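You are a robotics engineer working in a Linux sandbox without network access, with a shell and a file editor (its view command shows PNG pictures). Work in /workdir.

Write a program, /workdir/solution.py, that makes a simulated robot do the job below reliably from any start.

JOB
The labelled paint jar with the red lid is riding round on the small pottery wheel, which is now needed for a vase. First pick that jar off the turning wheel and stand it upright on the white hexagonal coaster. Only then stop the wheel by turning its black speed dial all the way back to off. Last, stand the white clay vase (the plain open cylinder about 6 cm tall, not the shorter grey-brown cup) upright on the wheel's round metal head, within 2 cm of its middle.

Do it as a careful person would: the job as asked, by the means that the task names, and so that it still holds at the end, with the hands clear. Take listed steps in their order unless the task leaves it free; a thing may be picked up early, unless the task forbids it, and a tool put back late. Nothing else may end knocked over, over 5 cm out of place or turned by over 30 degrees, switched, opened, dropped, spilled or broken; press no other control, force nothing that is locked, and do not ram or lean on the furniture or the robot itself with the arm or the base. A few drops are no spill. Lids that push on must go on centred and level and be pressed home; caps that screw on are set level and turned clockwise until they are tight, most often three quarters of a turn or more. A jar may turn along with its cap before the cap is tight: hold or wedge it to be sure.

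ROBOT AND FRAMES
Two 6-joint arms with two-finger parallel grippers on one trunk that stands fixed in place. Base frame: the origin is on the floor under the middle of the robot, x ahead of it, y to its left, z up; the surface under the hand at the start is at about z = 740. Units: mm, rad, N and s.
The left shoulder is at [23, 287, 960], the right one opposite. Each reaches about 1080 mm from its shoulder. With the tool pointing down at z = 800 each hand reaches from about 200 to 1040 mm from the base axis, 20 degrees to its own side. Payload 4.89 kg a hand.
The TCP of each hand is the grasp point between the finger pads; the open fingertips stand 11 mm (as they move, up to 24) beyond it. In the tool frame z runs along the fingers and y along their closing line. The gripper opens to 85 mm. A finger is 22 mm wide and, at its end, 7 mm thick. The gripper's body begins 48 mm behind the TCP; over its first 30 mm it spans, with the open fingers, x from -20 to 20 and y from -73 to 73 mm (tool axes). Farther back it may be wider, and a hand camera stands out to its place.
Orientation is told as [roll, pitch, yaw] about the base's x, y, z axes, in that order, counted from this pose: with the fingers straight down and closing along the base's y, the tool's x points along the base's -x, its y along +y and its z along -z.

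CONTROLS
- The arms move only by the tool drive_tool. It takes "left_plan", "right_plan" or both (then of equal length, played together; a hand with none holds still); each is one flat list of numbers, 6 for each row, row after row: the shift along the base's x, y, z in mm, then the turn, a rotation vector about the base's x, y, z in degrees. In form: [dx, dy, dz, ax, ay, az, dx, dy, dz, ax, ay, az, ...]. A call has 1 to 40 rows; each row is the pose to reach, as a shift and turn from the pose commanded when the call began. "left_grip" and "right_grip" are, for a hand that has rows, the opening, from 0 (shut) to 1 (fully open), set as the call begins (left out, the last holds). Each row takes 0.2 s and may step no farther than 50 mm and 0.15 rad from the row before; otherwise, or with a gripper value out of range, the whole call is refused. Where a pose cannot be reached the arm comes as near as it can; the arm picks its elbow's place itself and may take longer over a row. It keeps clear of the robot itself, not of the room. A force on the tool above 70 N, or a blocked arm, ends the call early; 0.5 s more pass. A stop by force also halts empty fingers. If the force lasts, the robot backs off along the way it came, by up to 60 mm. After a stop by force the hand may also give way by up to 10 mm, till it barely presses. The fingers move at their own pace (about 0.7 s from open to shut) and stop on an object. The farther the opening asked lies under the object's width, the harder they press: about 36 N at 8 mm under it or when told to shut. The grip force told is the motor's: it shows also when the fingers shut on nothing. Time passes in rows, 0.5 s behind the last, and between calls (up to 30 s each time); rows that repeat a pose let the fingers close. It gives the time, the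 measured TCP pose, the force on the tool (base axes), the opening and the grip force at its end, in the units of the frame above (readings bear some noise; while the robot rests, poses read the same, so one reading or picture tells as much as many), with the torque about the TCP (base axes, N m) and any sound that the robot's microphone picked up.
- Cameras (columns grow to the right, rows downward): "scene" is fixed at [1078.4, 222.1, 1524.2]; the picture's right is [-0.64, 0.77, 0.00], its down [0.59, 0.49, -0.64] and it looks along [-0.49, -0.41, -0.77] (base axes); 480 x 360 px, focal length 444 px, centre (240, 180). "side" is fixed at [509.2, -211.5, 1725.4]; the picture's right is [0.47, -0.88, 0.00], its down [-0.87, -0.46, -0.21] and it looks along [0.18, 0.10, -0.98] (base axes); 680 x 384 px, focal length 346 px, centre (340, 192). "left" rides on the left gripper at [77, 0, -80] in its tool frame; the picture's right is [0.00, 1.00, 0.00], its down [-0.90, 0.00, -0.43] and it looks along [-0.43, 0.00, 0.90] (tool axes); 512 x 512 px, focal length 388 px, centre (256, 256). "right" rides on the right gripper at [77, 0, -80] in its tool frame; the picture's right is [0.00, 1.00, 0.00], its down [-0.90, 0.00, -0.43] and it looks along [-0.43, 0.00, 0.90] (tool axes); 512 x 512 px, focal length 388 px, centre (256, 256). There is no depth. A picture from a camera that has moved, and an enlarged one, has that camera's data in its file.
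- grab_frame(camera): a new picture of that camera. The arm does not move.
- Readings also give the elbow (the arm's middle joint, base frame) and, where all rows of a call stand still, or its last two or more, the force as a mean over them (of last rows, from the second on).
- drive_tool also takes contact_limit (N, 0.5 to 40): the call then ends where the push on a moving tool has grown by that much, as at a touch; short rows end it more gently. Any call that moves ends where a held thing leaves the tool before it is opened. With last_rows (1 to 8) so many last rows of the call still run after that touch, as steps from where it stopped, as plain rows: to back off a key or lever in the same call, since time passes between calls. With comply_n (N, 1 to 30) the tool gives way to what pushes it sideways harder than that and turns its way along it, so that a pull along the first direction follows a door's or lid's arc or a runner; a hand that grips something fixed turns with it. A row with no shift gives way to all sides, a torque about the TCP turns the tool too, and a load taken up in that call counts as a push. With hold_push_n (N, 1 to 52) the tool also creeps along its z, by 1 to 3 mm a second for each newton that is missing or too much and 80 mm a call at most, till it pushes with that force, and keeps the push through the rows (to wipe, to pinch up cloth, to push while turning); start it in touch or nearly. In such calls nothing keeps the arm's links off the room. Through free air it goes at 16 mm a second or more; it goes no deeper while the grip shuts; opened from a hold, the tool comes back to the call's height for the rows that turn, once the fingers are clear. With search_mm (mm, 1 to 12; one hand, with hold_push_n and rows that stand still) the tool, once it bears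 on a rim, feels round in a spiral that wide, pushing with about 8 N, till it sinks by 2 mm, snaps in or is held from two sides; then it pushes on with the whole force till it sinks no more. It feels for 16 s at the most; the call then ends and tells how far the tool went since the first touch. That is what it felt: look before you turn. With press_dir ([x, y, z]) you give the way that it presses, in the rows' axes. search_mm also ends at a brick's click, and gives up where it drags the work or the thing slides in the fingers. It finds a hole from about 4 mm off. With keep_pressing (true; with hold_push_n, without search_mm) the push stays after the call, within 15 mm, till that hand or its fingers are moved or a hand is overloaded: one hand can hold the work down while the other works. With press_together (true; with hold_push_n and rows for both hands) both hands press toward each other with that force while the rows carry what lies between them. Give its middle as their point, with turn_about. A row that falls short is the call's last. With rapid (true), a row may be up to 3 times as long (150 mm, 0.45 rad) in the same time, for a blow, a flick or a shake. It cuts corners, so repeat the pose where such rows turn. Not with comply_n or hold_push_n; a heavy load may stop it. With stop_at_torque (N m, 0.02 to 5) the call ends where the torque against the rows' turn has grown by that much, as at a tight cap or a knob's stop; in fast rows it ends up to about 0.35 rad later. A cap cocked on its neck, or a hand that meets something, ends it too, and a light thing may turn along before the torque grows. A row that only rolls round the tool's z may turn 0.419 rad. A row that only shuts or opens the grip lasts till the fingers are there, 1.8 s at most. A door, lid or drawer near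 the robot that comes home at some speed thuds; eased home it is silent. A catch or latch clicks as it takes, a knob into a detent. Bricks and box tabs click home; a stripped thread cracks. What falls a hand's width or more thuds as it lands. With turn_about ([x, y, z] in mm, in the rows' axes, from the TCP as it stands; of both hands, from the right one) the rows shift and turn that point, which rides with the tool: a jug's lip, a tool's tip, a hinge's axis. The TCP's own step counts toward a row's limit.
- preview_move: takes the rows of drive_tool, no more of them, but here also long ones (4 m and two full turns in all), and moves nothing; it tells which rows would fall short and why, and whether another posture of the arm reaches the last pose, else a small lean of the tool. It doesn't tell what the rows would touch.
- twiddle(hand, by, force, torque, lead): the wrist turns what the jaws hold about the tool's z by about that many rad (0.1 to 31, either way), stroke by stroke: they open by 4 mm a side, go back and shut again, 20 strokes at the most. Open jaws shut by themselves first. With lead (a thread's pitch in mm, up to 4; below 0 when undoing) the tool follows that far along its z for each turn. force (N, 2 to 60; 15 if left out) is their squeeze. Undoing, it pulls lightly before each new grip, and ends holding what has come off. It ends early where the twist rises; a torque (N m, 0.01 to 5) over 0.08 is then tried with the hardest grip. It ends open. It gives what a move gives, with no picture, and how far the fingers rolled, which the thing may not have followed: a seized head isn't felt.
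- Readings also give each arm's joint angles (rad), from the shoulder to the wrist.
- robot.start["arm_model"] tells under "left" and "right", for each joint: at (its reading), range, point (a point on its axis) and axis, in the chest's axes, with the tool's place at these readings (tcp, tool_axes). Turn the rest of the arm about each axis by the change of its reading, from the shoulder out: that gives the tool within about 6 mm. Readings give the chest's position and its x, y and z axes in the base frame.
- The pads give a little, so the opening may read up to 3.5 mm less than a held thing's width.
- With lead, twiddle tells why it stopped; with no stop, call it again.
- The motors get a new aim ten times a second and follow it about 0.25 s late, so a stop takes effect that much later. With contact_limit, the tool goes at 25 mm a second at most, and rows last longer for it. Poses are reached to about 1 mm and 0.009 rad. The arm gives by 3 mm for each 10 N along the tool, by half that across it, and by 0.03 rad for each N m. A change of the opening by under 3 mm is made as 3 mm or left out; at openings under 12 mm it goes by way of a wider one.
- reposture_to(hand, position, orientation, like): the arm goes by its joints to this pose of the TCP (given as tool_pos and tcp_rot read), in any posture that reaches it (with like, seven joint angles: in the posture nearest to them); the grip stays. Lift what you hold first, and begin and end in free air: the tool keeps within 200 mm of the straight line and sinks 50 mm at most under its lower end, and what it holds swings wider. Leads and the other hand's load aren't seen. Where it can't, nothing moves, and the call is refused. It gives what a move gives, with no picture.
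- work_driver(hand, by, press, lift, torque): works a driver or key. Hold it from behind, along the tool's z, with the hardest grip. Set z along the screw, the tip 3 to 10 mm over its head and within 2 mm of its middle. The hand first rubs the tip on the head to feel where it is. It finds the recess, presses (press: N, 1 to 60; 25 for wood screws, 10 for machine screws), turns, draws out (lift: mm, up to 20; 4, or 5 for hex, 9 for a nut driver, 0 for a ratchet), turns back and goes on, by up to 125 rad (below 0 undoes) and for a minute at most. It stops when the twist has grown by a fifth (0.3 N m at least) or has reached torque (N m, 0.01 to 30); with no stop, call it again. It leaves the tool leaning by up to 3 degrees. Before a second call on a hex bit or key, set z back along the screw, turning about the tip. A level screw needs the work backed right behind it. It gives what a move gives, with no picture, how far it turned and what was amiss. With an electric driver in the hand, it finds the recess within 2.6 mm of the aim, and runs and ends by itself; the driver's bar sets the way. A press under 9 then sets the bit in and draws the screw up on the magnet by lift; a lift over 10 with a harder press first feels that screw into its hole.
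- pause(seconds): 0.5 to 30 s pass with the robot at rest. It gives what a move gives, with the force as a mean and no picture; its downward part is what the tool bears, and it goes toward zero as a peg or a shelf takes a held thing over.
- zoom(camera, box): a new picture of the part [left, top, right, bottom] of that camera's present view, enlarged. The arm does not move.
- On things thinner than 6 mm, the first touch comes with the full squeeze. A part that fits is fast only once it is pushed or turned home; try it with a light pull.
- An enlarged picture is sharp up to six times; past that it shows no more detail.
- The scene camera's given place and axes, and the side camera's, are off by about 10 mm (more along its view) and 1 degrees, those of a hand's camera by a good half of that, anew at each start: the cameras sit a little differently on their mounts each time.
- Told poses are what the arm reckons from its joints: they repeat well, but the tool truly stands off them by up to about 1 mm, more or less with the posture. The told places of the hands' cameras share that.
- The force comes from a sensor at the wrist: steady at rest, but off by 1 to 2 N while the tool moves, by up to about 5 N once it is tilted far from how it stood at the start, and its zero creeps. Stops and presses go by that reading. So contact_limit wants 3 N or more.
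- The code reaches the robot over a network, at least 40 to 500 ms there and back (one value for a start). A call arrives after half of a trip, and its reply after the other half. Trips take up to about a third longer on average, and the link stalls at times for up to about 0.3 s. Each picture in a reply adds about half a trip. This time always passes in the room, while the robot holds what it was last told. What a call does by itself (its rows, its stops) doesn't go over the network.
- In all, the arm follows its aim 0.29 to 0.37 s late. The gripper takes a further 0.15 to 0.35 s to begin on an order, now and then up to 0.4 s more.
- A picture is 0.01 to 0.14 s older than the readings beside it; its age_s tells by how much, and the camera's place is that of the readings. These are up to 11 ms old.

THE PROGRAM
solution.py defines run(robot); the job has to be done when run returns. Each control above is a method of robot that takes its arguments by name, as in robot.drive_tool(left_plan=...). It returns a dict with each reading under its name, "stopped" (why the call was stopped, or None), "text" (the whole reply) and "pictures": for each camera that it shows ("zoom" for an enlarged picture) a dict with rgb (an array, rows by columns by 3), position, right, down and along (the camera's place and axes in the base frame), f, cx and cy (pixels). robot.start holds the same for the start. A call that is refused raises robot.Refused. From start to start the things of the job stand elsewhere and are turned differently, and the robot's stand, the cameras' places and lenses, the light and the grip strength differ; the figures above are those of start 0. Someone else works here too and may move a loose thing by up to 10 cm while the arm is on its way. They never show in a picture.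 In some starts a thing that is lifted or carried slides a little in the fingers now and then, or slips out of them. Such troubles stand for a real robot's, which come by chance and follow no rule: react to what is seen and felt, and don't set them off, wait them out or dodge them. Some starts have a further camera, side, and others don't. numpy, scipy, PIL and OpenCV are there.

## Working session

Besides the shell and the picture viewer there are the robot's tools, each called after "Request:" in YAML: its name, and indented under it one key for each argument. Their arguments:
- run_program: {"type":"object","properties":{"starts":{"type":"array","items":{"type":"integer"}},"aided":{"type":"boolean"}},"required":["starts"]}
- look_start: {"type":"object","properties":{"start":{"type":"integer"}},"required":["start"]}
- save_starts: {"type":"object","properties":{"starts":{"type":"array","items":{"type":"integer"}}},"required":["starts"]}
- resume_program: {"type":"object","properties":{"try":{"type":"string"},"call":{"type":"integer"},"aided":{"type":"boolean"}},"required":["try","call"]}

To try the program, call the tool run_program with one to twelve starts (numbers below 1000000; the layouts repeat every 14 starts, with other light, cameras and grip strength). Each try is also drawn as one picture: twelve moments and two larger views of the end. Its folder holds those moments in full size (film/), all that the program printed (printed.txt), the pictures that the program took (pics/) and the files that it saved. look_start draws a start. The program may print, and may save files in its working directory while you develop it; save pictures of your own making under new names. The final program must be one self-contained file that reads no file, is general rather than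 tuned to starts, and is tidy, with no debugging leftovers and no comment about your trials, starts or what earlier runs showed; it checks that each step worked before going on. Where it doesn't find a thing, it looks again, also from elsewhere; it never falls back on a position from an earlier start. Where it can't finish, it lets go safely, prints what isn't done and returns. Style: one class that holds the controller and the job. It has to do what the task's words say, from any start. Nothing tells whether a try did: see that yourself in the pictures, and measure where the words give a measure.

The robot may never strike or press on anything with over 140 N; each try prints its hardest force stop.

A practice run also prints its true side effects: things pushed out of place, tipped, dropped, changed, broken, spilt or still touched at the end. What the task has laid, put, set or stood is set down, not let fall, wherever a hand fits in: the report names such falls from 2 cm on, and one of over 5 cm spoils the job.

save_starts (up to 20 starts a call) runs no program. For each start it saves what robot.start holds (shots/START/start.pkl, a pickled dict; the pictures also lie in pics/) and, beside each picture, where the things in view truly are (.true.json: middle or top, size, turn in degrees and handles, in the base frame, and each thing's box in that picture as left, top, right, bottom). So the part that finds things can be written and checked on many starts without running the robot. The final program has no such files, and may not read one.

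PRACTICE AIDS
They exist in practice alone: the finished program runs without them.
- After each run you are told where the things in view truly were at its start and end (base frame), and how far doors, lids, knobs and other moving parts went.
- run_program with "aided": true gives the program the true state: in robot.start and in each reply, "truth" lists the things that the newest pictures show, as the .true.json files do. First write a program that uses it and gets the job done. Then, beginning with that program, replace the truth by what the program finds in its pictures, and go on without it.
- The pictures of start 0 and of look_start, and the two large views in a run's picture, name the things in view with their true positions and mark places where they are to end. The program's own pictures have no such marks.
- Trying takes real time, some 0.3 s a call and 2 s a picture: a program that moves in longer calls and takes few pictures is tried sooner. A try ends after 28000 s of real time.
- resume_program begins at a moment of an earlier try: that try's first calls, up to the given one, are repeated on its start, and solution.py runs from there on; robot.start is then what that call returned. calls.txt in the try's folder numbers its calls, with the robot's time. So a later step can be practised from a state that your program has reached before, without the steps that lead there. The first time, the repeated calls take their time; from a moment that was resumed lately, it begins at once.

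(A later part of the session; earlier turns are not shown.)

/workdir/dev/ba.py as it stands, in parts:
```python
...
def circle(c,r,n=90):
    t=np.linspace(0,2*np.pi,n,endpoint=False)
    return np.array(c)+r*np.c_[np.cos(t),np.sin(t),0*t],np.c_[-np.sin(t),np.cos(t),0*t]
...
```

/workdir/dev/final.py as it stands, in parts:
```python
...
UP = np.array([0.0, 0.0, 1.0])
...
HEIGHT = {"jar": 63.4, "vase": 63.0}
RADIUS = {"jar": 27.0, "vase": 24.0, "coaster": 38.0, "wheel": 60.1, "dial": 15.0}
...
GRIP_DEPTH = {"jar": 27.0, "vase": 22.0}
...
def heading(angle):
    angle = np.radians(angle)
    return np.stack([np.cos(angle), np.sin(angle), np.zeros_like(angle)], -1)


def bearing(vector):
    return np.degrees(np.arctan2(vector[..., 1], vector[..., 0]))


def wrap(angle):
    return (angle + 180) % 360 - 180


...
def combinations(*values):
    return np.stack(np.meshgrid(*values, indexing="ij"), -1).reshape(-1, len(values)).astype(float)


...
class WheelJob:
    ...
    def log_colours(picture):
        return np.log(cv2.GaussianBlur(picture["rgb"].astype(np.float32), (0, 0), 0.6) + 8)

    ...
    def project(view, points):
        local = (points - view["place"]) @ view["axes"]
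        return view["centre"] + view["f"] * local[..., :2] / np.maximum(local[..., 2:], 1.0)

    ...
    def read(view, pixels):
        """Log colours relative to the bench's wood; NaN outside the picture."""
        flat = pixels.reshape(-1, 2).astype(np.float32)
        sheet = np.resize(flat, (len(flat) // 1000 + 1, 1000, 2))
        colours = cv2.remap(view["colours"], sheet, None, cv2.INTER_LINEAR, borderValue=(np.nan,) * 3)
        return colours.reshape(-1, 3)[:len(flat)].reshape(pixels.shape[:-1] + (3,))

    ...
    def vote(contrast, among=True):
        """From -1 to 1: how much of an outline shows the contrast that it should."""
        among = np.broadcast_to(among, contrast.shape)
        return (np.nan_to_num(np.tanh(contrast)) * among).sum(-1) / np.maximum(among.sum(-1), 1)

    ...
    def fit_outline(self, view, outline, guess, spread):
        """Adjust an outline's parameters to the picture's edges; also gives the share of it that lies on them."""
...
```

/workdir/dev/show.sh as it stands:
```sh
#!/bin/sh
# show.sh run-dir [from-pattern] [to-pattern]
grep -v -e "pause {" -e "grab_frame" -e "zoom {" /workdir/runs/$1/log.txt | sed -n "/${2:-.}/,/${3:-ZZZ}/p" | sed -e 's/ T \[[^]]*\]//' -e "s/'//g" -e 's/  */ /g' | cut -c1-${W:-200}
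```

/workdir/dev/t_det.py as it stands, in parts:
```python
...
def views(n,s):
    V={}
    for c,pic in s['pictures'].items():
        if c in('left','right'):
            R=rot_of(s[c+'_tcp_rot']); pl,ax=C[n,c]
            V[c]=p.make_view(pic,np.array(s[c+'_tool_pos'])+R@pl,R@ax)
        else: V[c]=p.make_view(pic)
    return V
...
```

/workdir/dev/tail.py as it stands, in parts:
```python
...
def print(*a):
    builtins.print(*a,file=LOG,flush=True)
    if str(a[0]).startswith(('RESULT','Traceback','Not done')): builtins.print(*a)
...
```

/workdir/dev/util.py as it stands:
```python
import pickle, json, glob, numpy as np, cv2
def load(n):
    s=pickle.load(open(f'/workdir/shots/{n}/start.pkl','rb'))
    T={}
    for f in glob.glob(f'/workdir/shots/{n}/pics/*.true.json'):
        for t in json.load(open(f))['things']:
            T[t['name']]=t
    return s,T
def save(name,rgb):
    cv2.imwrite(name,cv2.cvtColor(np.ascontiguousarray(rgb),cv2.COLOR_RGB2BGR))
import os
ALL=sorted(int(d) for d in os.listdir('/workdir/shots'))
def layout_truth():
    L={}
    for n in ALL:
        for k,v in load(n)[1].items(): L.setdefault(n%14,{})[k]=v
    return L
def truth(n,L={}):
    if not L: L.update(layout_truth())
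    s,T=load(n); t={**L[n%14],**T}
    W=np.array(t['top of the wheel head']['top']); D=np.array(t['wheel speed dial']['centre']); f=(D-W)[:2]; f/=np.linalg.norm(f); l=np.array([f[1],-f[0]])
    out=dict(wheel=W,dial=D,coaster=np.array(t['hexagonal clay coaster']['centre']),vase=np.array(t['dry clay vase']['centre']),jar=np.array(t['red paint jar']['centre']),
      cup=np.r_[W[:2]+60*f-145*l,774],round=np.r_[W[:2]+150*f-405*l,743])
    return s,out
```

View /tmp/m.png

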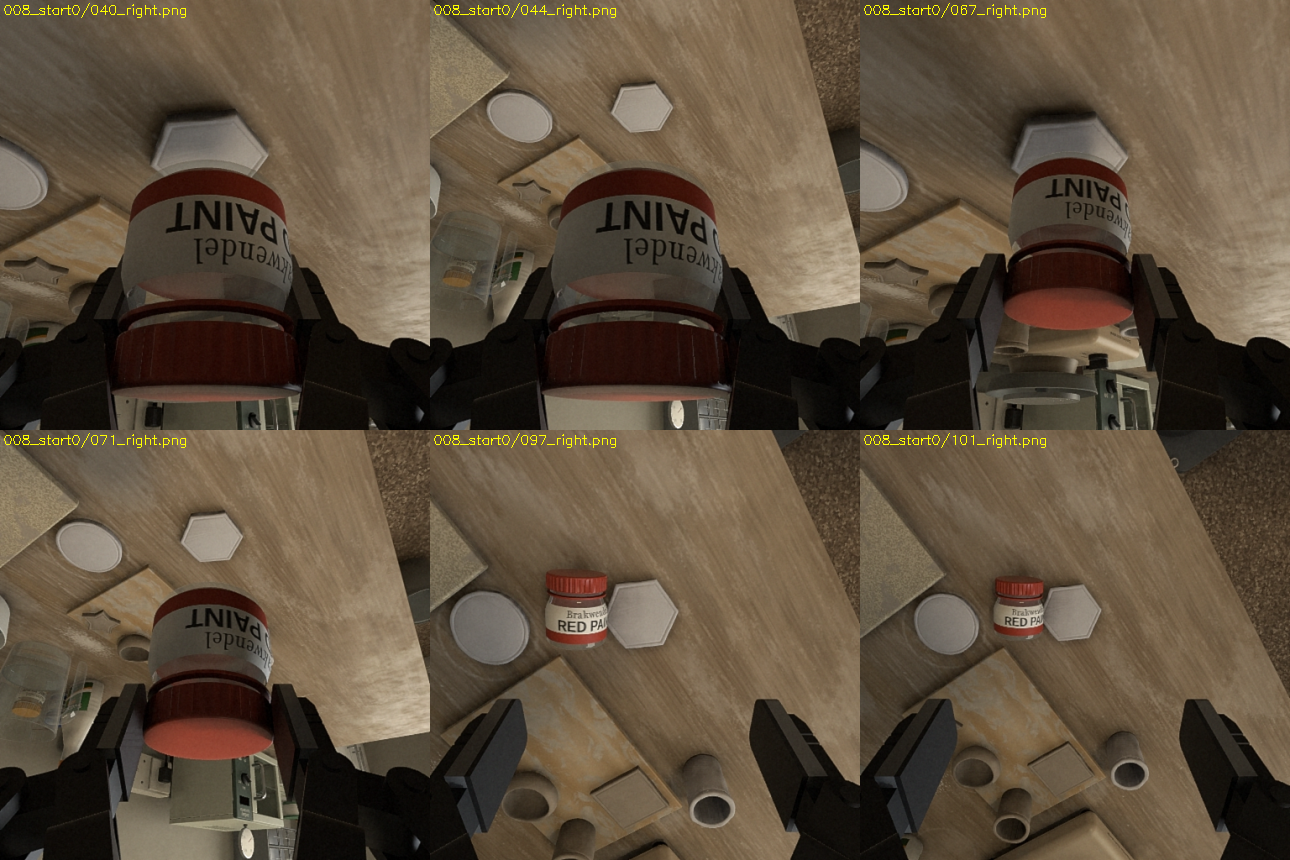

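```bash
cd /workdir/dev; cat t_f1.py | head -30; python - <<'E'
from util import *
s,T=load(0)
for k,v in T.items(): print(k,{a:b for a,b in v.items() if a not in('name','box')})
import pickle
V=pickle.load(open('../runs/008_start0/views.pkl','rb'))
for i,v in enumerate(V): print(i,v['camera'],v['n'],[s[0] for s in v['searches']],end=' | ')
E
```

```text
from util import *
from final import *
import time
np.set_printoptions(suppress=True,precision=2,linewidth=170)
class R: pass
def job(s):
    r=R(); r.start=s; return WheelJob(r)
if __name__=='__main__':
    print(LENS_AXES.T)
    import kin
    s,t=truth(0); j=job(s); a=kin.Arm(s,'right')
    for q in [[900,-100,880,20,40],[700,200,800,70,10],[500,-300,1000,-40,-15]]:
        q=np.array(q,float); print(j.slack('right',q),a.ik(q[:3],kin.tool(q[3],q[4]))[1],np.abs(tool_axes(q)-kin.tool(q[3],q[4])).max())
    C=pickle.load(open('cal.pkl','rb')); M={}
    for n in ALL:
        s,t=truth(n); j=job(s)
        for h in HANDS:
            t0=time.time(); j.calibrate(h,s['pictures'][h]); pl,ax,q=j.mounts[h]; M[n,h]=j.mounts[h]
            d=np.linalg.norm(pl-C[n,h][0])
            if q<0.85 or d>0.3: print(n,h,pl-LENS_PLACE,Rotation.from_matrix(LENS_AXES.T@ax).as_rotvec(degrees=True),round(q,2),round(d,2),round(time.time()-t0,2))
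    pickle.dump(M,open('mounts.pkl','wb'))
red paint jar {'centre': [989.0, -147.0, 872.0], 'size': [54.0, 54.0, 60.0], 'yaw': 35.0, 'tilt': 0, 'foot_top_z': [842.0, 902.0]}
hexagonal clay coaster {'centre': [541.0, -193.0, 743.0], 'size': [76.0, 67.0, 7.0], 'yaw': -72.0, 'tilt': 0, 'foot_top_z': [740.0, 747.0]}
wheel speed dial {'centre': [902.0, -81.0, 794.0], 'handles': [[902.0, -81.0, 799.0]], 'moves': 'turns', 'axis': [0.0, 0.0, -1.0], 'pivot': [902.0, -81.0, 786.0], 'now': 60.0, 'shut_open': [0.0, 120.0]}
dry clay vase {'centre': [713.0, -84.0, 771.0], 'size': [48.0, 47.0, 63.0], 'yaw': -99.0, 'tilt': 0, 'foot_top_z': [740.0, 803.0]}
top of the wheel head {'top': [976.0, -155.0, 842.0], 'size': [80.0, 80.0], 'yaw': 45.0}
round clay coaster {'centre': [584.0, -336.0, 743.0], 'size': [76.0, 77.0, 7.0], 'yaw': -135.0, 'tilt': 0, 'foot_top_z': [740.0, 747.0]}
unpainted clay star {'centre': [723.0, -335.0, 752.0], 'size': [57.0, 54.0, 7.0], 'yaw': -135.0, 'tilt': 0, 'foot_top_z': [749.0, 756.0]}
lump of soft clay {'centre': [498.0, -449.0, 766.0], 'corners': [[518.0, -457.0, 763.0], [509.0, -433.0, 762.0], [483.0, -433.0, 763.0], [486.0, -467.0, 763.0]], 'top_z': 784.0}
damp clay bowl {'centre': [772.0, -277.0, 762.0], 'size': [63.0, 64.0, 26.0], 'yaw': -135.0, 'tilt': 0, 'foot_top_z': [749.0, 775.0]}
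clay roller {'centre': [555.0, -513.0, 765.0], 'size': [180.0, 26.0, 26.0], 'yaw': -135.0, 'tilt': 0, 'foot_top_z': [752.0, 778.0]}
water sprayer trigger {'centre': [944.0, -356.0, 920.0], 'handles': [[939.0, -352.0, 915.0]], 'moves': 'turns', 'axis': [-0.71, -0.71, 0.0], 'pivot': [947.0, -359.0, 943.0], 'now': -0.0, 'shut_open': [0.0, 20.0]}
canvas board {'centre': [513.0, -470.0, 746.0], 'size': [200.0, 170.0, 12.0], 'yaw': -135.0, 'tilt': 0, 'foot_top_z': [740.0, 752.0]}
ware board {'centre': [743.0, -240.0, 744.0], 'size': [240.0, 170.0, 9.0], 'yaw': -135.0, 'tilt': 0, 'foot_top_z': [740.0, 749.0]}
water jug {'centre': [856.0, -438.0, 812.0], 'size': [173.0, 120.0, 145.0], 'yaw': 115.0, 'tilt': 0, 'foot_top_z': [740.0, 885.0], 'handles': [[822.0, -365.0, 820.0]]}
water bowl {'centre': [714.0, -523.0, 768.0], 'size': [136.0, 133.0, 56.0], 'yaw': -135.0, 'tilt': 0, 'foot_top_z': [740.0, 796.0]}
damp clay cup {'centre': [831.0, -215.0, 774.0], 'size': [50.0, 49.0, 51.0], 'yaw': -135.0, 'tilt': 0, 'foot_top_z': [749.0, 800.0]}
0 left 0 [] | 1 right 0 [] | 2 scene 0 ['vase', 'coaster', 'jar'] | 3 right 0 ['vase', 'coaster', 'jar'] | 4 left 0 ['vase', 'coaster', 'jar'] | 5 side 0 ['vase', 'coaster', 'jar'] | 6 right 4 ['vase'] | 7 right 7 ['coaster'] | 8 right 10 ['wheel'] | 9 right 13 ['dial'] | 10 right 14 ['dial'] | 11 right 17 ['wheel'] | 12 right 20 ['wheel'] | 13 right 30 ['coaster'] | 14 right 33 ['coaster'] | 15 right 41 ['jar', 'coaster'] | 16 right 44 ['jar'] | 17 right 50 ['coaster'] | 18 right 53 ['coaster'] | 19 right 61 ['jar', 'coaster'] | 20 right 64 ['jar'] | 21 right 74 ['jar'] | 22 right 77 ['jar'] | 23 scene 80 ['jar'] | 24 side 82 ['jar'] | 25 right 85 ['jar'] | 26 right 88 ['jar'] | 27 right 91 ['jar'] | 28 right 94 ['jar'] | 29 right 97 ['jar'] | 30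 right 100 ['jar'] | 31 left 104 ['jar'] | 32 left 107 ['jar'] | 33 left 110 ['jar'] | 34 left 113 ['jar'] | 35 left 116 ['jar'] | 36 left 119 ['jar'] | 37 right 123 ['jar'] | 38 right 126 ['jar'] | 39 right 129 ['jar'] | 40 right 132 ['jar'] | 41 right 135 ['jar'] | 42 right 138 ['jar'] | 43 right 141 ['jar'] | 44 right 144 ['jar'] | 45 right 147 ['jar'] | 46 right 150 ['jar'] | 47 right 153 ['jar'] | 48 right 156 ['jar'] | 
```

```bash
cd /workdir/dev; cat > vu.py <<'E'
from util import *
from final import *
np.set_printoptions(suppress=True,precision=2,linewidth=170)
J=WheelJob.__new__(WheelJob)
def views(run):
    V=pickle.load(open(f'/workdir/runs/{run}/views.pkl','rb'))
    for v in V:
        v['rgb']=cv2.imdecode(v['jpg'],1); v['colours']=WheelJob.log_colours(v)-v['wood']
    return V
def rings(v,base,prof,u=UP,sc=2,gain=1.6):
    im=cv2.resize(np.clip(v['rgb']*gain,0,255).astype(np.uint8),None,fx=sc,fy=sc,interpolation=cv2.INTER_CUBIC)
    a=np.cross(u,[0.3,0.5,0.1]); a/=np.linalg.norm(a); b=np.cross(u,a); t=np.radians(np.arange(0,360,4))[:,None]
    for h,r in prof:
        p=(J.project(v,base+h*u+r*(np.cos(t)*a+np.sin(t)*b))+0.5)*sc-0.5
        for q in p: cv2.circle(im,(int(round(q[0])),int(round(q[1]))),1,(0,255,0),-1)
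    return im
E
python - <<'E'
from vu import *
V=views('008_start0')
prof=[(0,27),(3,27),(10,27),(35,27),(48,25.7),(63.4,25.7)]
a=rings(V[13],np.array([491,-202,817.]),prof)[330:1000,200:800]
b=rings(V[20],np.array([556,-189,747.]),prof,sc=4)[300:970,700:1300]
c=rings(V[17],np.array([517,-197,785.]),prof)[300:970,200:800]
save('/tmp/m.png',np.hstack([a,b,c]))
E
```

```text
(no output)
```

View /tmp/m.png

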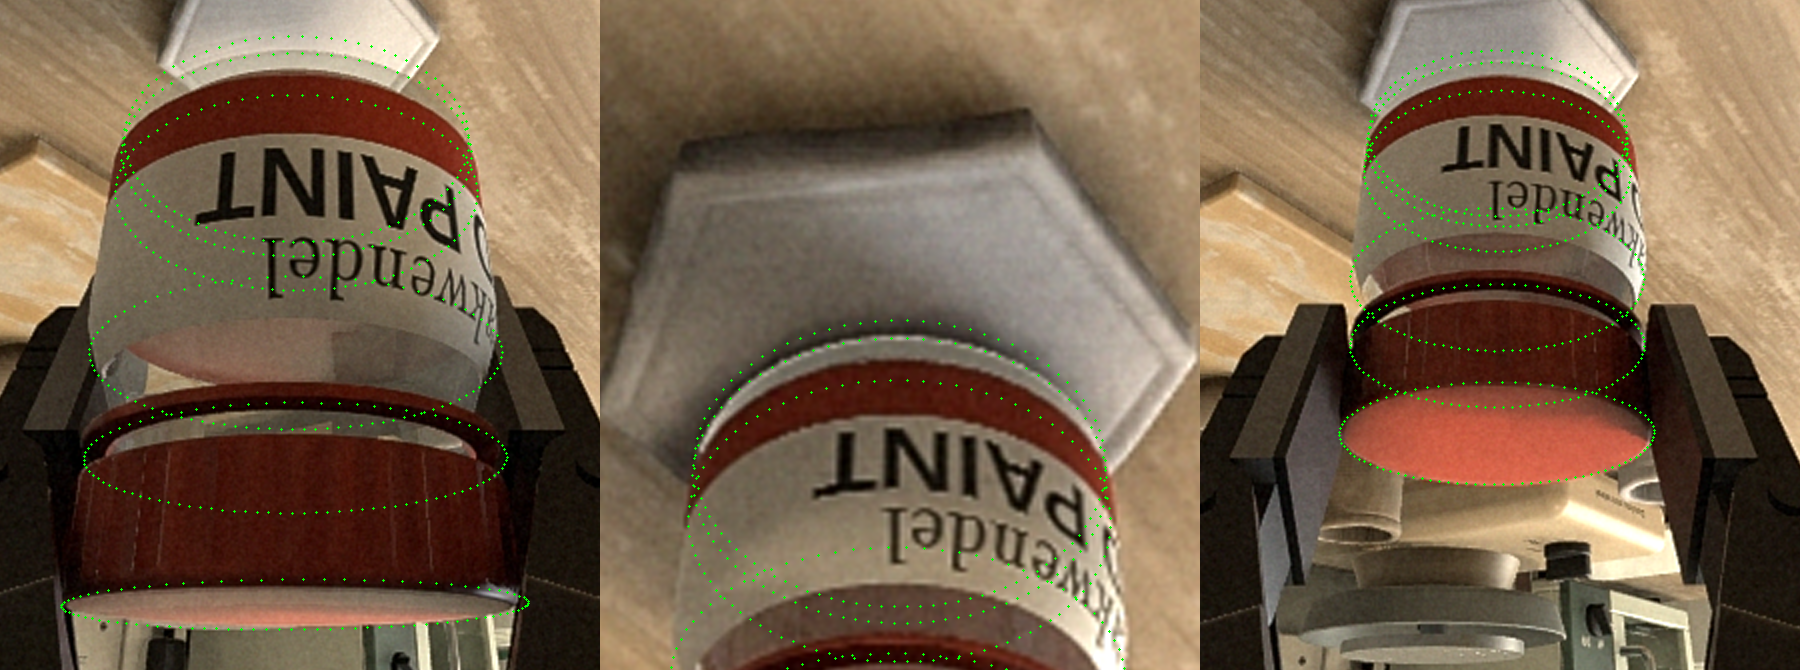

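```bash
cd /workdir/dev; python - <<'E'
from vu import *
ims=[]
for r in ['008_start1','008_start2','008_start13']:
    V=views(r)
    for i,v in enumerate(V):
        if v['searches'] and v['n']>18 and [s[0] for s in v['searches']] in (['coaster'],['wheel']):
            im=np.clip(v['rgb']*1.3,0,255).astype(np.uint8); im=cv2.resize(im,(330,330),interpolation=cv2.INTER_AREA); cv2.putText(im,f'{r[4:]} {i}',(3,14),0,0.5,(255,255,0),1); ims.append(im)
while len(ims)%4: ims.append(ims[0]*0)
save('/tmp/m.png',np.vstack([np.hstack(ims[i:i+4]) for i in range(0,len(ims),4)]))
E
```

```text
(no output)
```

View /tmp/m.png

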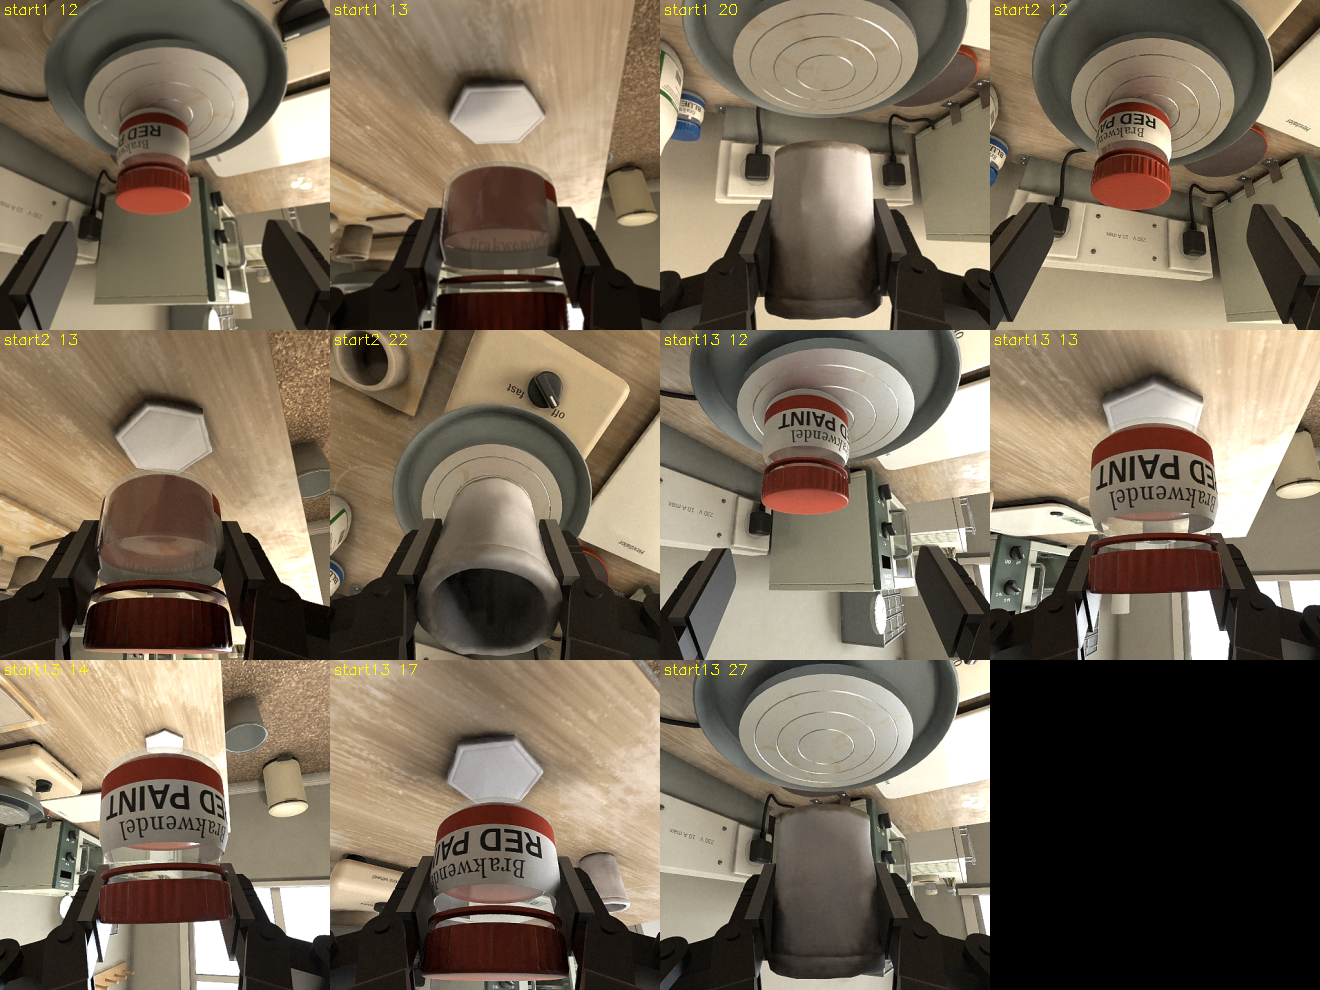

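```bash
cd /workdir/dev; W=120 ./show.sh 008_start13 "^free_spot" | grep -e TRUTH -e "#" | cut -c1-110 | tail -22 | head -12; cat > side.py <<'E'
from vu import *
PROFILE={"jar":([0,13,21,63.4],[25.7,25.7,27,27]),"vase":([0,63],[23.3,22.5])}
def redness(colours):
    red, green, blue = np.moveaxis(colours, -1, 0)
    return np.minimum(red - green, red - 2 * green + blue)
def score_side(self, view, name, tops, axis, margin, parts=False):
    length=HEIGHT[name]
    ahead=(view["place"]-tops)@axis
    toward=view["place"]-tops-ahead[:,None]*axis
    distance=np.linalg.norm(toward,axis=1,keepdims=True)
    basis=np.stack([toward/distance,np.cross(axis,toward/distance)],1)
    def colours(angles,depths,swell=0.0):
        radii=np.interp(depths,*PROFILE[name])+swell
        out=heading(angles+0*distance)[...,:2]@basis
        return self.read(view,self.project(view,tops[:,None]+radii[...,None]*out-depths[...,None]*axis))
    def edge(angles,depths,way):
        step=colours(angles,depths+way*margin,-margin)-colours(angles,depths-way*margin,margin)
        return self.vote(np.abs(step).max(-1)/0.2-0.3)
    arc=np.linspace(-60,60,7); flank=np.degrees(np.arccos(np.minimum(RADIUS[name]/distance,1)))
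    depths=np.linspace(4,length-4,8)
    sc=[edge(arc+180*(ahead>0)[:,None],0*arc,1),edge(arc+180*(ahead<-length)[:,None],0*arc+length,-1),edge(flank,depths,0),edge(-flank,depths,0)]
    if name=="jar":
        lid=redness(colours(arc,0*arc+12-margin)); neck=redness(colours(arc,0*arc+17+margin))
        sc+= [self.vote(np.minimum(lid,redness(colours(arc,0*arc+2+margin)))/0.2)*2,self.vote((lid-neck)/0.2)]
    return np.array(sc) if parts else np.sum(sc,0)/(7 if name=='jar' else 4)
def in_hand(self,view,name,pose):
    h=heading(pose[3]); best=(-1,)
    nominal=pose[:3]+GRIP_DEPTH[name]*UP
    def scan(top,lean,ra,rb,rl,margin):
        out=[]
        for l in lean+rl:
            axis=UP*np.cos(np.radians(l))+h*np.sin(np.radians(l))
            tops=top+combinations(ra,rb)@np.array([h,UP])
            s=score_side(self,view,name,tops,axis,margin); out.append((s.max(),tops[s>s.max()-0.01].mean(0),l))
        return max(out,key=lambda o:o[0])
    s,top,l=scan(nominal,0,np.arange(-30,31,1.5),np.arange(-40,9,1.5),np.arange(-3,3.1,3)*0,2.0)
    s2,top,l=scan(top,l,np.arange(-6,6.1,.5),np.arange(-3,3.1,.5),np.arange(-0,0.1,1.5),1.0)
    return s,s2,top,l
if __name__=='__main__':
    from t_f1 import job
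    import time
    cases={0:[(13,'jar',491,-202,847),(14,'jar',394,-221,1023),(17,'jar',517,-197,815),(18,'jar',421,-216,993)],1:[(13,'jar',473,-51,847),(20,'vase',977,-34,943)],2:[(13,'jar',309,282,848),(22,'vase',664,563,943)],13:[(13,'jar',756,140,825),(14,'jar',560,26,1000),(17,'jar',761,171,846),(27,'vase',1008,-97,943)]}
    for n,cs in cases.items():
        V=views(f'008_start{n}'); j=job(load(n)[0])
        for i,name,*c in cs:
            v=V[i]; lp,la,_=j.mounts[v['camera']]; R=v['axes']@la.T; p=v['place']-R@lp
            pose=np.r_[p,wrap(bearing(R[:,1])-90),0]; t0=time.time()
            s,s2,top,l=in_hand(j,v,name,pose); t=np.array(c)+[0,0,33.4 if name=='jar' else 31.5]; h=heading(pose[3])
            print(n,i,name,round(s,2),round(s2,2),'true',round((t-p)@h,1),round((t-p)[2],1),'err',round((top-t)@h,1),round((top-t)[2],1),'lean',l,score_side(j,v,name,top[None],UP,1.0,True)[:,0],round(time.time()-t0,2))
E
python side.py
```

```text
 TRUTH dry clay vase [778. 15. 772.] tilt 1 now None
 #87 t=220.7 l rows=2 {left_grip: 0.65} -> [778.1 15.1 781. -20.2 7.7] F [0. 0.5 0.7] open 54.9 0.1 
 #88 t=222.5 l rows=2 {left_grip: 1.0} -> [778. 15. 781. -19.8 7.7] F [-0.1 0.7 0.3] open 85.0 0.0 
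 #89 t=225.1 l rows=9 {} -> [740.3 28.6 851. -19.8 7.7] F [ 0. 0.4 -0.2] open 85.0 0.0 
 #90 t=227.4 l rows=8 {left_grip: 1.0} -> [793.6 9.4 959.5 -20.1 -6.1] F [-0.7 1.1 0.4] open 85.0 0.1 
 #93 t=236.3 l rows=23 {left_grip: 1.0} -> [ 419.6 479.4 1089.8 -0. -0.1] F [ 0.4 0.6 -0.1] open 85.0 0.0 
 #94 t=241.8 r rows=24 {right_grip: 1.0} -> [741.1 0.2 850.6 22.1 45. ] F [-0.3 -0.4 0.9] open 85.0 0.1 
 #97 t=248.3 r rows=21 {contact_limit: 8} -> [774.7 14.2 781.2 22.1 45. ] F [0.3 0. 1.1] open 85.0 0.1 
 #98 t=250.5 r rows=3 {right_grip: 0.0} -> [774.7 14.1 781.4 22.1 45. ] F [0.4 0. 1.8] open 45.5 39.4 
 #99 t=252.2 r rows=5 {} -> [774.7 14.3 810.8 22.1 45. ] F [ 0. -0.3 0. ] open 45.5 39.9 
 TRUTH dry clay vase [778. 15. 801.] tilt 0 now None
 #100 t=255.8 r rows=14 {} -> [1008.1 -97.5 953.1 16.3 44.9] F [-0.3 0.1 0.4] open 45.5 39.6 
0 13 jar 0.96 0.85 true -10.8 27.1 err -0.7 -0.4 lean 0.0 [0.86 0.4  0.89 0.95 1.95 0.96] 0.06
0 14 jar 0.95 0.85 true -10.2 26.7 err 3.6 -0.5 lean 0.0 [0.91 0.62 0.49 0.82 1.97 0.96] 0.07
0 17 jar 0.94 0.85 true 16.7 -4.4 err 9.3 -1.1 lean 0.0 [0.94 0.94 0.53 0.82 1.96 0.76] 0.06
0 18 jar 0.93 0.84 true 16.3 -3.5 err 6.8 -2.0 lean 0.0 [ 0.99  1.    0.65  0.71  1.96 -0.12] 0.07
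1 13 jar 0.84 0.79 true 8.2 27.4 err 7.8 -0.6 lean 0.0 [0.   0.93 1.   0.66 1.97 1.  ] 0.04
1 20 vase 0.91 0.92 true 3.6 21.3 err 4.3 2.0 lean 0.0 [1.   0.8  0.7  0.95] 0.03
2 13 jar 0.98 0.94 true 6.5 27.8 err 8.9 -2.6 lean 0.0 [1.   0.99 0.85 0.72 1.96 0.99] 0.06
2 22 vase 0.89 0.88 true 0.0 21.8 err 1.5 -3.3 lean 0.0 [0.83 0.79 0.95 0.95] 0.05
13 13 jar 0.98 0.84 true -7.1 4.5 err 4.3 -1.2 lean 0.0 [0.86 0.2  0.3  0.83 1.97 0.97] 0.04
13 14 jar 0.96 0.82 true -7.8 3.6 err 10.5 1.4 lean 0.0 [0.97 0.88 0.39 0.79 1.98 0.72] 0.04
13 17 jar 0.99 0.89 true 0.5 25.9 err 9.5 -2.4 lean 0.0 [1.   1.   0.79 0.46 1.98 0.98] 0.04
13 27 vase 0.93 0.87 true 0.2 21.2 err 2.9 -0.0 lean 0.0 [1.   0.76 0.72 0.62] 0.03
```

```bash
cd /workdir/dev; python - <<'E'
from vu import *
prof=[(0,27),(50,25.7),(63.4,25.7)]
def sil(v,c,name):
    base=np.array(c)-[0,0,30 if name=='jar' else 31.5]
    pr=[(0,27),(20,27),(40,27),(50,25.7),(63.4,25.7)] if name=='jar' else [(0,23.5),(20,23.5),(40,23.5),(63,23.5)]
    return rings(v,base,pr,sc=2,gain=2.0)[330:1024,200:830]
A=views('008_start2'); B=views('008_start13'); C=views('008_start1')
save('/tmp/m.png',cv2.resize(np.vstack([np.hstack([sil(A[13],(309,282,848),'jar'),sil(B[17],(761,171,846),'jar'),sil(B[13],(756,140,825),'jar')]),np.hstack([sil(A[22],(664,563,943),'vase'),sil(C[20],(977,-34,943),'vase'),sil(C[13],(473,-51,847),'jar')])]),None,fx=.8,fy=.8,interpolation=cv2.INTER_AREA))
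E
```

```text
(no output)
```

View /tmp/m.png

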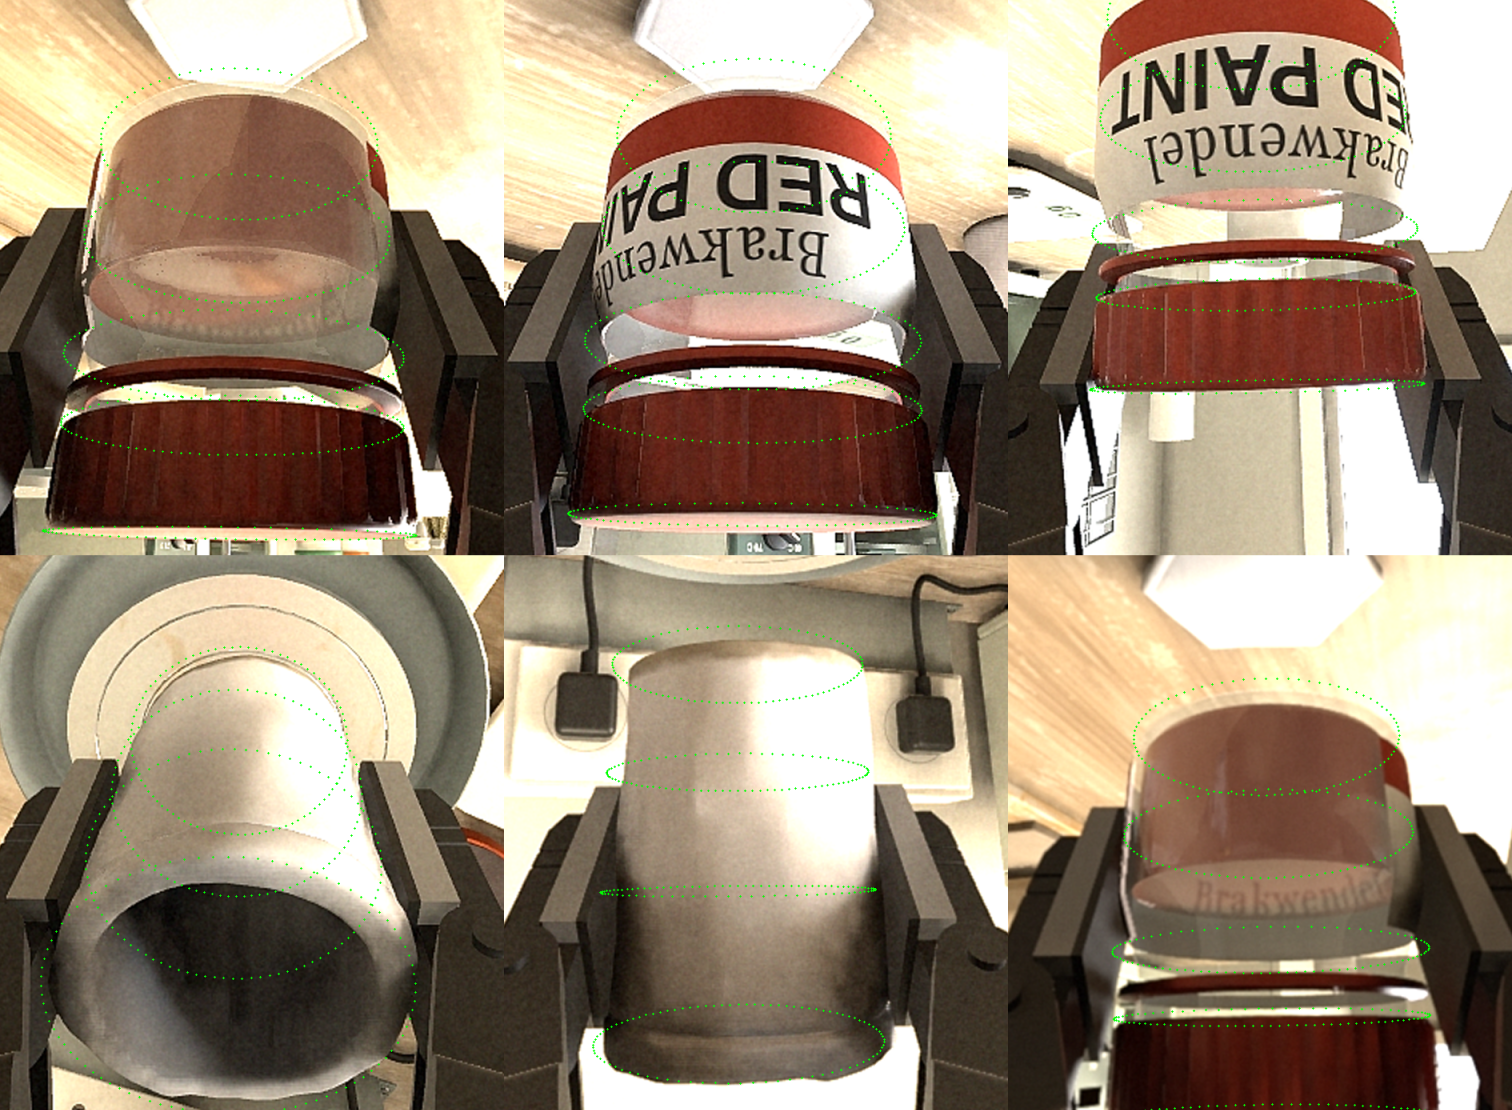

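```bash
cd /workdir/dev; cat > side.py <<'E'
from vu import *
# depths below the top and radii there
PROFILE={"jar":([0,13.4,24,55,59.5],[25.5,25.7,27,27,25.2]),"vase":([0,4,55,62.5],[22.5,23.3,22.5,21.3])}
def redness(colours):
    red, green, blue = np.moveaxis(colours, -1, 0)
    return np.minimum(red - green, red - 2 * green + blue)
def surface(view,name,tops,axis,angles,depths,swell=0.0):
    toward=np.cross(np.cross(axis,view["place"]-tops),axis)
    toward/=np.linalg.norm(toward,axis=1,keepdims=True)
    out=heading(angles)[...,:2]@np.stack([toward,np.cross(axis,toward)],1)
    return tops[:,None]+(np.interp(depths,*PROFILE[name])+swell)[:,None]*out-depths[:,None]*axis
def contour(view,name,tops,axis,swell):
    length=PROFILE[name][0][-1]
    sight=view["place"]-tops
    above=(sight@axis)[:,None]
    flank=np.degrees(np.arccos(np.minimum(RADIUS[name]/np.linalg.norm(np.cross(sight,axis),axis=1,keepdims=True),1)))
    arc,one=np.linspace(-60,60,9),np.ones(9)
    depths=np.linspace(3,length-5,9) if name=='vase' else np.array([3,6,9,12,27,34,41,48,54.])
    angles=np.hstack([arc+180*(above>0),arc+180*(above<-length),flank*one,-flank*one])
    return surface(view,name,tops,axis,angles,np.r_[-swell*one,(length+swell)*one,depths,depths],swell)
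def score_side(self, view, name, tops, axis, margin):
    inner,outer=(self.read(view,self.project(view,contour(view,name,tops,axis,s))) for s in (-margin,margin))
    score=self.vote(np.abs(inner-outer).max(-1)/0.2-0.3)
    if name=="jar":
        arc=np.linspace(-50,50,7)
        a,b,neck=(redness(self.read(view,self.project(view,surface(view,name,tops,axis,arc,0*arc+d)))) for d in (1+margin,12.4-margin,18+margin))
        score=0.5*score+0.3*self.vote(np.minimum(a,b)/0.2)+0.2*self.vote((b-neck)/0.2)
    return score
def in_hand(self,view,name,pose):
    axes=np.array([heading(pose[3]),heading(pose[3]+90),UP])
    offsets=combinations(np.arange(-30,31,1.5),[0],GRIP_DEPTH[name]+np.arange(-40,9,1.0))
    s=score_side(self,view,name,pose[:3]+offsets@axes,UP,1.5)
    def outline(values):
        axis=np.array([np.sin(np.radians(values[3])),0,np.cos(np.radians(values[3]))])@axes
        pixels,beyond=(self.project(view,contour(view,name,(pose[:3]+values[:3]@axes)[None],axis,s)[0]) for s in (0,0.1))
        return pixels,(beyond-pixels)/np.linalg.norm(beyond-pixels,axis=1,keepdims=True)
    guess=np.r_[offsets[s>s.max()-0.01].mean(0),0]
    values,q=self.fit_outline(view,outline,guess,np.array([8,1.5,4,3]))
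    return s.max(),q,guess,values,outline(values)[0]
if __name__=='__main__':
    from t_f1 import job
    import time
    cases={0:[(13,'jar',491,-202,847),(14,'jar',394,-221,1023),(17,'jar',517,-197,815),(18,'jar',421,-216,993)],1:[(13,'jar',473,-51,847),(20,'vase',977,-34,943)],2:[(13,'jar',309,282,848),(22,'vase',664,563,943)],13:[(13,'jar',756,140,825),(14,'jar',560,26,1000),(17,'jar',761,171,846),(27,'vase',1011,-96.5,943)]}
    ims=[]
    for n,cs in cases.items():
        V=views(f'008_start{n}'); j=job(load(n)[0])
        for i,name,*c in cs:
            v=V[i]; lp,la,_=j.mounts[v['camera']]; R=v['axes']@la.T; p=v['place']-R@lp
            pose=np.r_[p,wrap(bearing(R[:,1])-90),0]; t0=time.time()
            s,q,g,val,px=in_hand(j,v,name,pose); t=np.array(c)+[0,0,33.4 if name=='jar' else 31.5]; h=heading(pose[3]); T=np.array([(t-p)@h,(t-p)@heading(pose[3]+90),(t-p)[2],0])
            print(n,i,name,round(s,2),round(q,2),'true',T.round(1),'coarse',(g-T).round(1),'fine',(val-T).round(1),'mid',round(val[0]-T[0]-31*np.radians(val[3]),1),round(time.time()-t0,2))
            im=np.clip(v['rgb']*1.5,0,255).astype(np.uint8)
            for u in px: cv2.circle(im,tuple(int(round(x)) for x in u),1,(0,255,0),-1)
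            ims.append(im[150:,90:420])
    save('/tmp/m.png',np.vstack([np.hstack(ims[i:i+4]) for i in range(0,len(ims),4)]))
E
python side.py
```

```text
0 13 jar 0.97 0.64 true [-10.8   0.1  27.1   0. ] coarse [-2.  -0.1  0.9  0. ] fine [ 0.8 -0.6  0.6  2.3] mid -0.4 0.12
0 14 jar 0.96 0.56 true [-10.2  -0.8  26.7   0. ] coarse [-2.5  0.8  1.3  0. ] fine [1.5 0.5 1.4 4.2] mid -0.8 0.12
0 17 jar 0.93 0.78 true [16.7  0.1 -4.4  0. ] coarse [-3.2 -0.1  1.9  0. ] fine [0.5 0.1 0.2 0.3] mid 0.3 0.13
0 18 jar 0.97 0.69 true [16.3 -0.4 -3.5  0. ] coarse [-0.9  0.4  0.4  0. ] fine [ 0.2  0.1 -0.9 -1.1] mid 0.8 0.1
1 13 jar 0.87 0.57 true [ 8.2 -0.3 27.4  0. ] coarse [ 6.8  0.3 -3.9  0. ] fine [ 0.3 -0.2 -0.9 -3.5] mid 2.2 0.14
1 20 vase 0.94 0.64 true [ 3.6 -1.8 21.3  0. ] coarse [3.9 1.8 1.7 0. ] fine [0.7 1.6 0.8 1.4] mid -0.0 0.11
2 13 jar 0.97 0.61 true [ 6.5 -0.2 27.8  0. ] coarse [ 1.5  0.2 -0.6  0. ] fine [ 1.9  0.7 -0.8  1.9] mid 0.9 0.1
2 22 vase 0.92 0.61 true [ 0.  -0.4 21.8  0. ] coarse [-0.   0.4 -4.8  0. ] fine [ 0.9  0.4 -4.1 -0.1] mid 0.9 0.09
13 13 jar 0.98 0.5 true [-7.1 -0.4  4.5  0. ] coarse [ 0.3  0.4 -1.5  0. ] fine [-0.3 -0.1 -0.4 -0.1] mid -0.3 0.11
13 14 jar 0.97 0.47 true [-7.8 -0.7  3.6  0. ] coarse [ 4.   0.7 -0.1  0. ] fine [-0.1  0.2  0.7 -0.5] mid 0.2 0.1
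13 17 jar 0.97 0.44 true [ 0.5 -0.2 25.9  0. ] coarse [ 2.5  0.2 -0.6  0. ] fine [ 4.2  0.8 -0.7  3.2] mid 2.5 0.09
13 27 vase 0.91 0.44 true [ 3.2 -0.2 21.2  0. ] coarse [-9.2  0.2 -3.2  0. ] fine [-8.5  0.4 -2.1  1.5] mid -9.3 0.16
```

View /tmp/m.png

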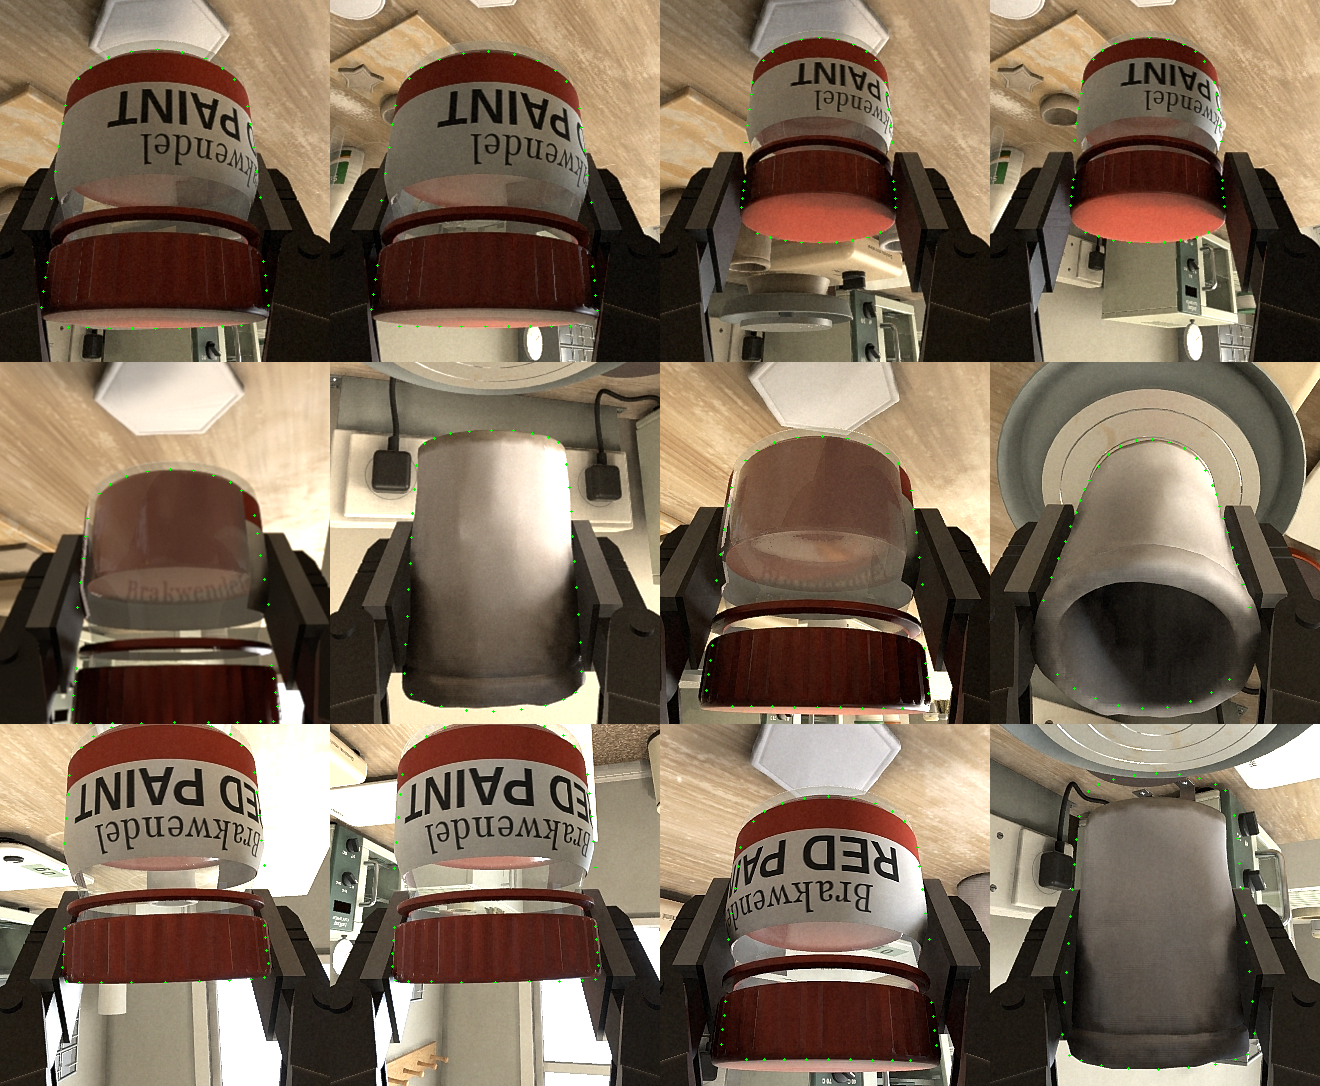

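```bash
cd /workdir/dev; cat > side2.py <<'E'
from side import *
def score_side(self, view, name, tops, axis, margin):
    deep,inner,outer=(self.read(view,self.project(view,contour(view,name,tops,axis,s))) for s in (-margin-2.5,-margin,margin))
    score=self.vote((np.abs(inner-outer).max(-1)-np.abs(inner-deep).max(-1))/0.2)
    if name=="jar":
        arc=np.linspace(-50,50,7)
        a,b,neck=(redness(self.read(view,self.project(view,surface(view,name,tops,axis,arc,0*arc+d)))) for d in (1+margin,12.4-margin,18+margin))
        score=0.5*score+0.3*self.vote(np.minimum(a,b)/0.2)+0.2*self.vote((b-neck)/0.2)
    return score
def in_hand(self,view,name,pose):
    axes=np.array([heading(pose[3]),heading(pose[3]+90),UP])
    offsets=combinations(np.arange(-30,31,1.),[-1,0,1],GRIP_DEPTH[name]+np.arange(-40,9,1.0))
    out=[]
    for ms in ([1.5],[1.0],[0.6],[1.5,0.6]):
        s=np.mean([score_side(self,view,name,pose[:3]+offsets@axes,UP,m) for m in ms],0)
        out.append((s.max(),offsets[s>s.max()-0.02].mean(0)))
    def outline(values):
        pixels,beyond=(self.project(view,contour(view,name,(pose[:3]+values[:3]@axes)[None],UP,s)[0]) for s in (0,0.1))
        return pixels,(beyond-pixels)/np.linalg.norm(beyond-pixels,axis=1,keepdims=True)
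    values,q=self.fit_outline(view,outline,out[1][1],np.array([8,1.5,4]))
    return out+[(q,values)]
if __name__=='__main__':
    from t_f1 import job
    import time
    cases={0:[(13,'jar',491,-202,847),(14,'jar',394,-221,1023),(17,'jar',517,-197,815),(18,'jar',421,-216,993)],1:[(13,'jar',473,-51,847),(20,'vase',977,-34,943)],2:[(13,'jar',309,282,848),(22,'vase',664,563,943)],13:[(13,'jar',756,140,825),(14,'jar',560,26,1000),(17,'jar',761,171,846),(27,'vase',1011,-96.5,943)]}
    for n,cs in cases.items():
        V=views(f'008_start{n}'); j=job(load(n)[0])
        for i,name,*c in cs:
            v=V[i]; lp,la,_=j.mounts[v['camera']]; R=v['axes']@la.T; p=v['place']-R@lp
            pose=np.r_[p,wrap(bearing(R[:,1])-90),0]; t0=time.time()
            o=in_hand(j,v,name,pose); t=np.array(c)+[0,0,33.4 if name=='jar' else 31.5]; h=heading(pose[3]); T=np.array([(t-p)@h,(t-p)@heading(pose[3]+90),(t-p)[2]])
            print(n,i,name,' | '.join(f'{s:.2f} {(g-T)[0]:5.1f} {(g-T)[2]:4.1f}' for s,g in o),round(time.time()-t0,2))
E
python side2.py
```

```text
0 13 jar 0.84   6.8 -6.6 | 0.78   4.0 -2.9 | 0.75   1.8 -0.1 | 0.74   9.3 -7.6 | 0.47   2.0 -1.5 0.75
0 14 jar 0.88   5.2 -5.7 | 0.81   6.7 -5.7 | 0.71   8.6 -6.4 | 0.74   8.2 -6.7 | 0.47   5.5 -5.0 0.67
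0 17 jar 0.81   0.0  0.9 | 0.78   1.1 -0.2 | 0.72   0.8 -0.1 | 0.73   2.3 -0.6 | 0.61   0.2  0.2 0.77
0 18 jar 0.82   1.5 -0.9 | 0.75   2.0 -1.1 | 0.70   2.0 -1.5 | 0.72   1.7 -1.2 | 0.69   0.8 -0.6 0.65
1 13 jar 0.84   7.4 -3.6 | 0.77   5.8 -2.1 | 0.65  12.3 -6.4 | 0.70   3.8 -0.4 | 0.56   0.6 -0.3 0.75
1 20 vase 0.79   5.4  1.7 | 0.69   3.9  1.7 | 0.44   4.4  1.7 | 0.60   4.4  1.7 | 0.58  -0.0  0.9 0.65
2 13 jar 0.92   4.3 -1.5 | 0.84   4.0 -1.8 | 0.72   8.0 -2.3 | 0.78   5.0 -1.8 | 0.64   1.6 -1.6 0.68
2 22 vase 0.83   1.0 -4.8 | 0.81   2.0 -4.8 | 0.55   2.0 -4.8 | 0.66   2.0 -5.3 | 0.61   0.9 -3.6 0.62
13 13 jar 0.92   1.5 -0.3 | 0.87   2.1 -0.5 | 0.80   2.1 -0.5 | 0.84   2.1 -0.5 | 0.50  -0.3 -0.4 0.68
13 14 jar 0.92   3.8  0.4 | 0.87   1.8  0.4 | 0.78   2.8  0.4 | 0.84   3.3  0.4 | 0.53   0.4  0.6 0.69
13 17 jar 0.89   4.2 -1.2 | 0.76   5.3 -1.5 | 0.62   7.5 -2.9 | 0.76   3.5 -0.9 | 0.58   2.4 -1.1 0.68
13 27 vase 0.78   3.8  0.8 | 0.64   2.8  1.5 | 0.50   3.8  0.8 | 0.64   3.8  0.8 | 0.56   2.9  1.2 0.76
```

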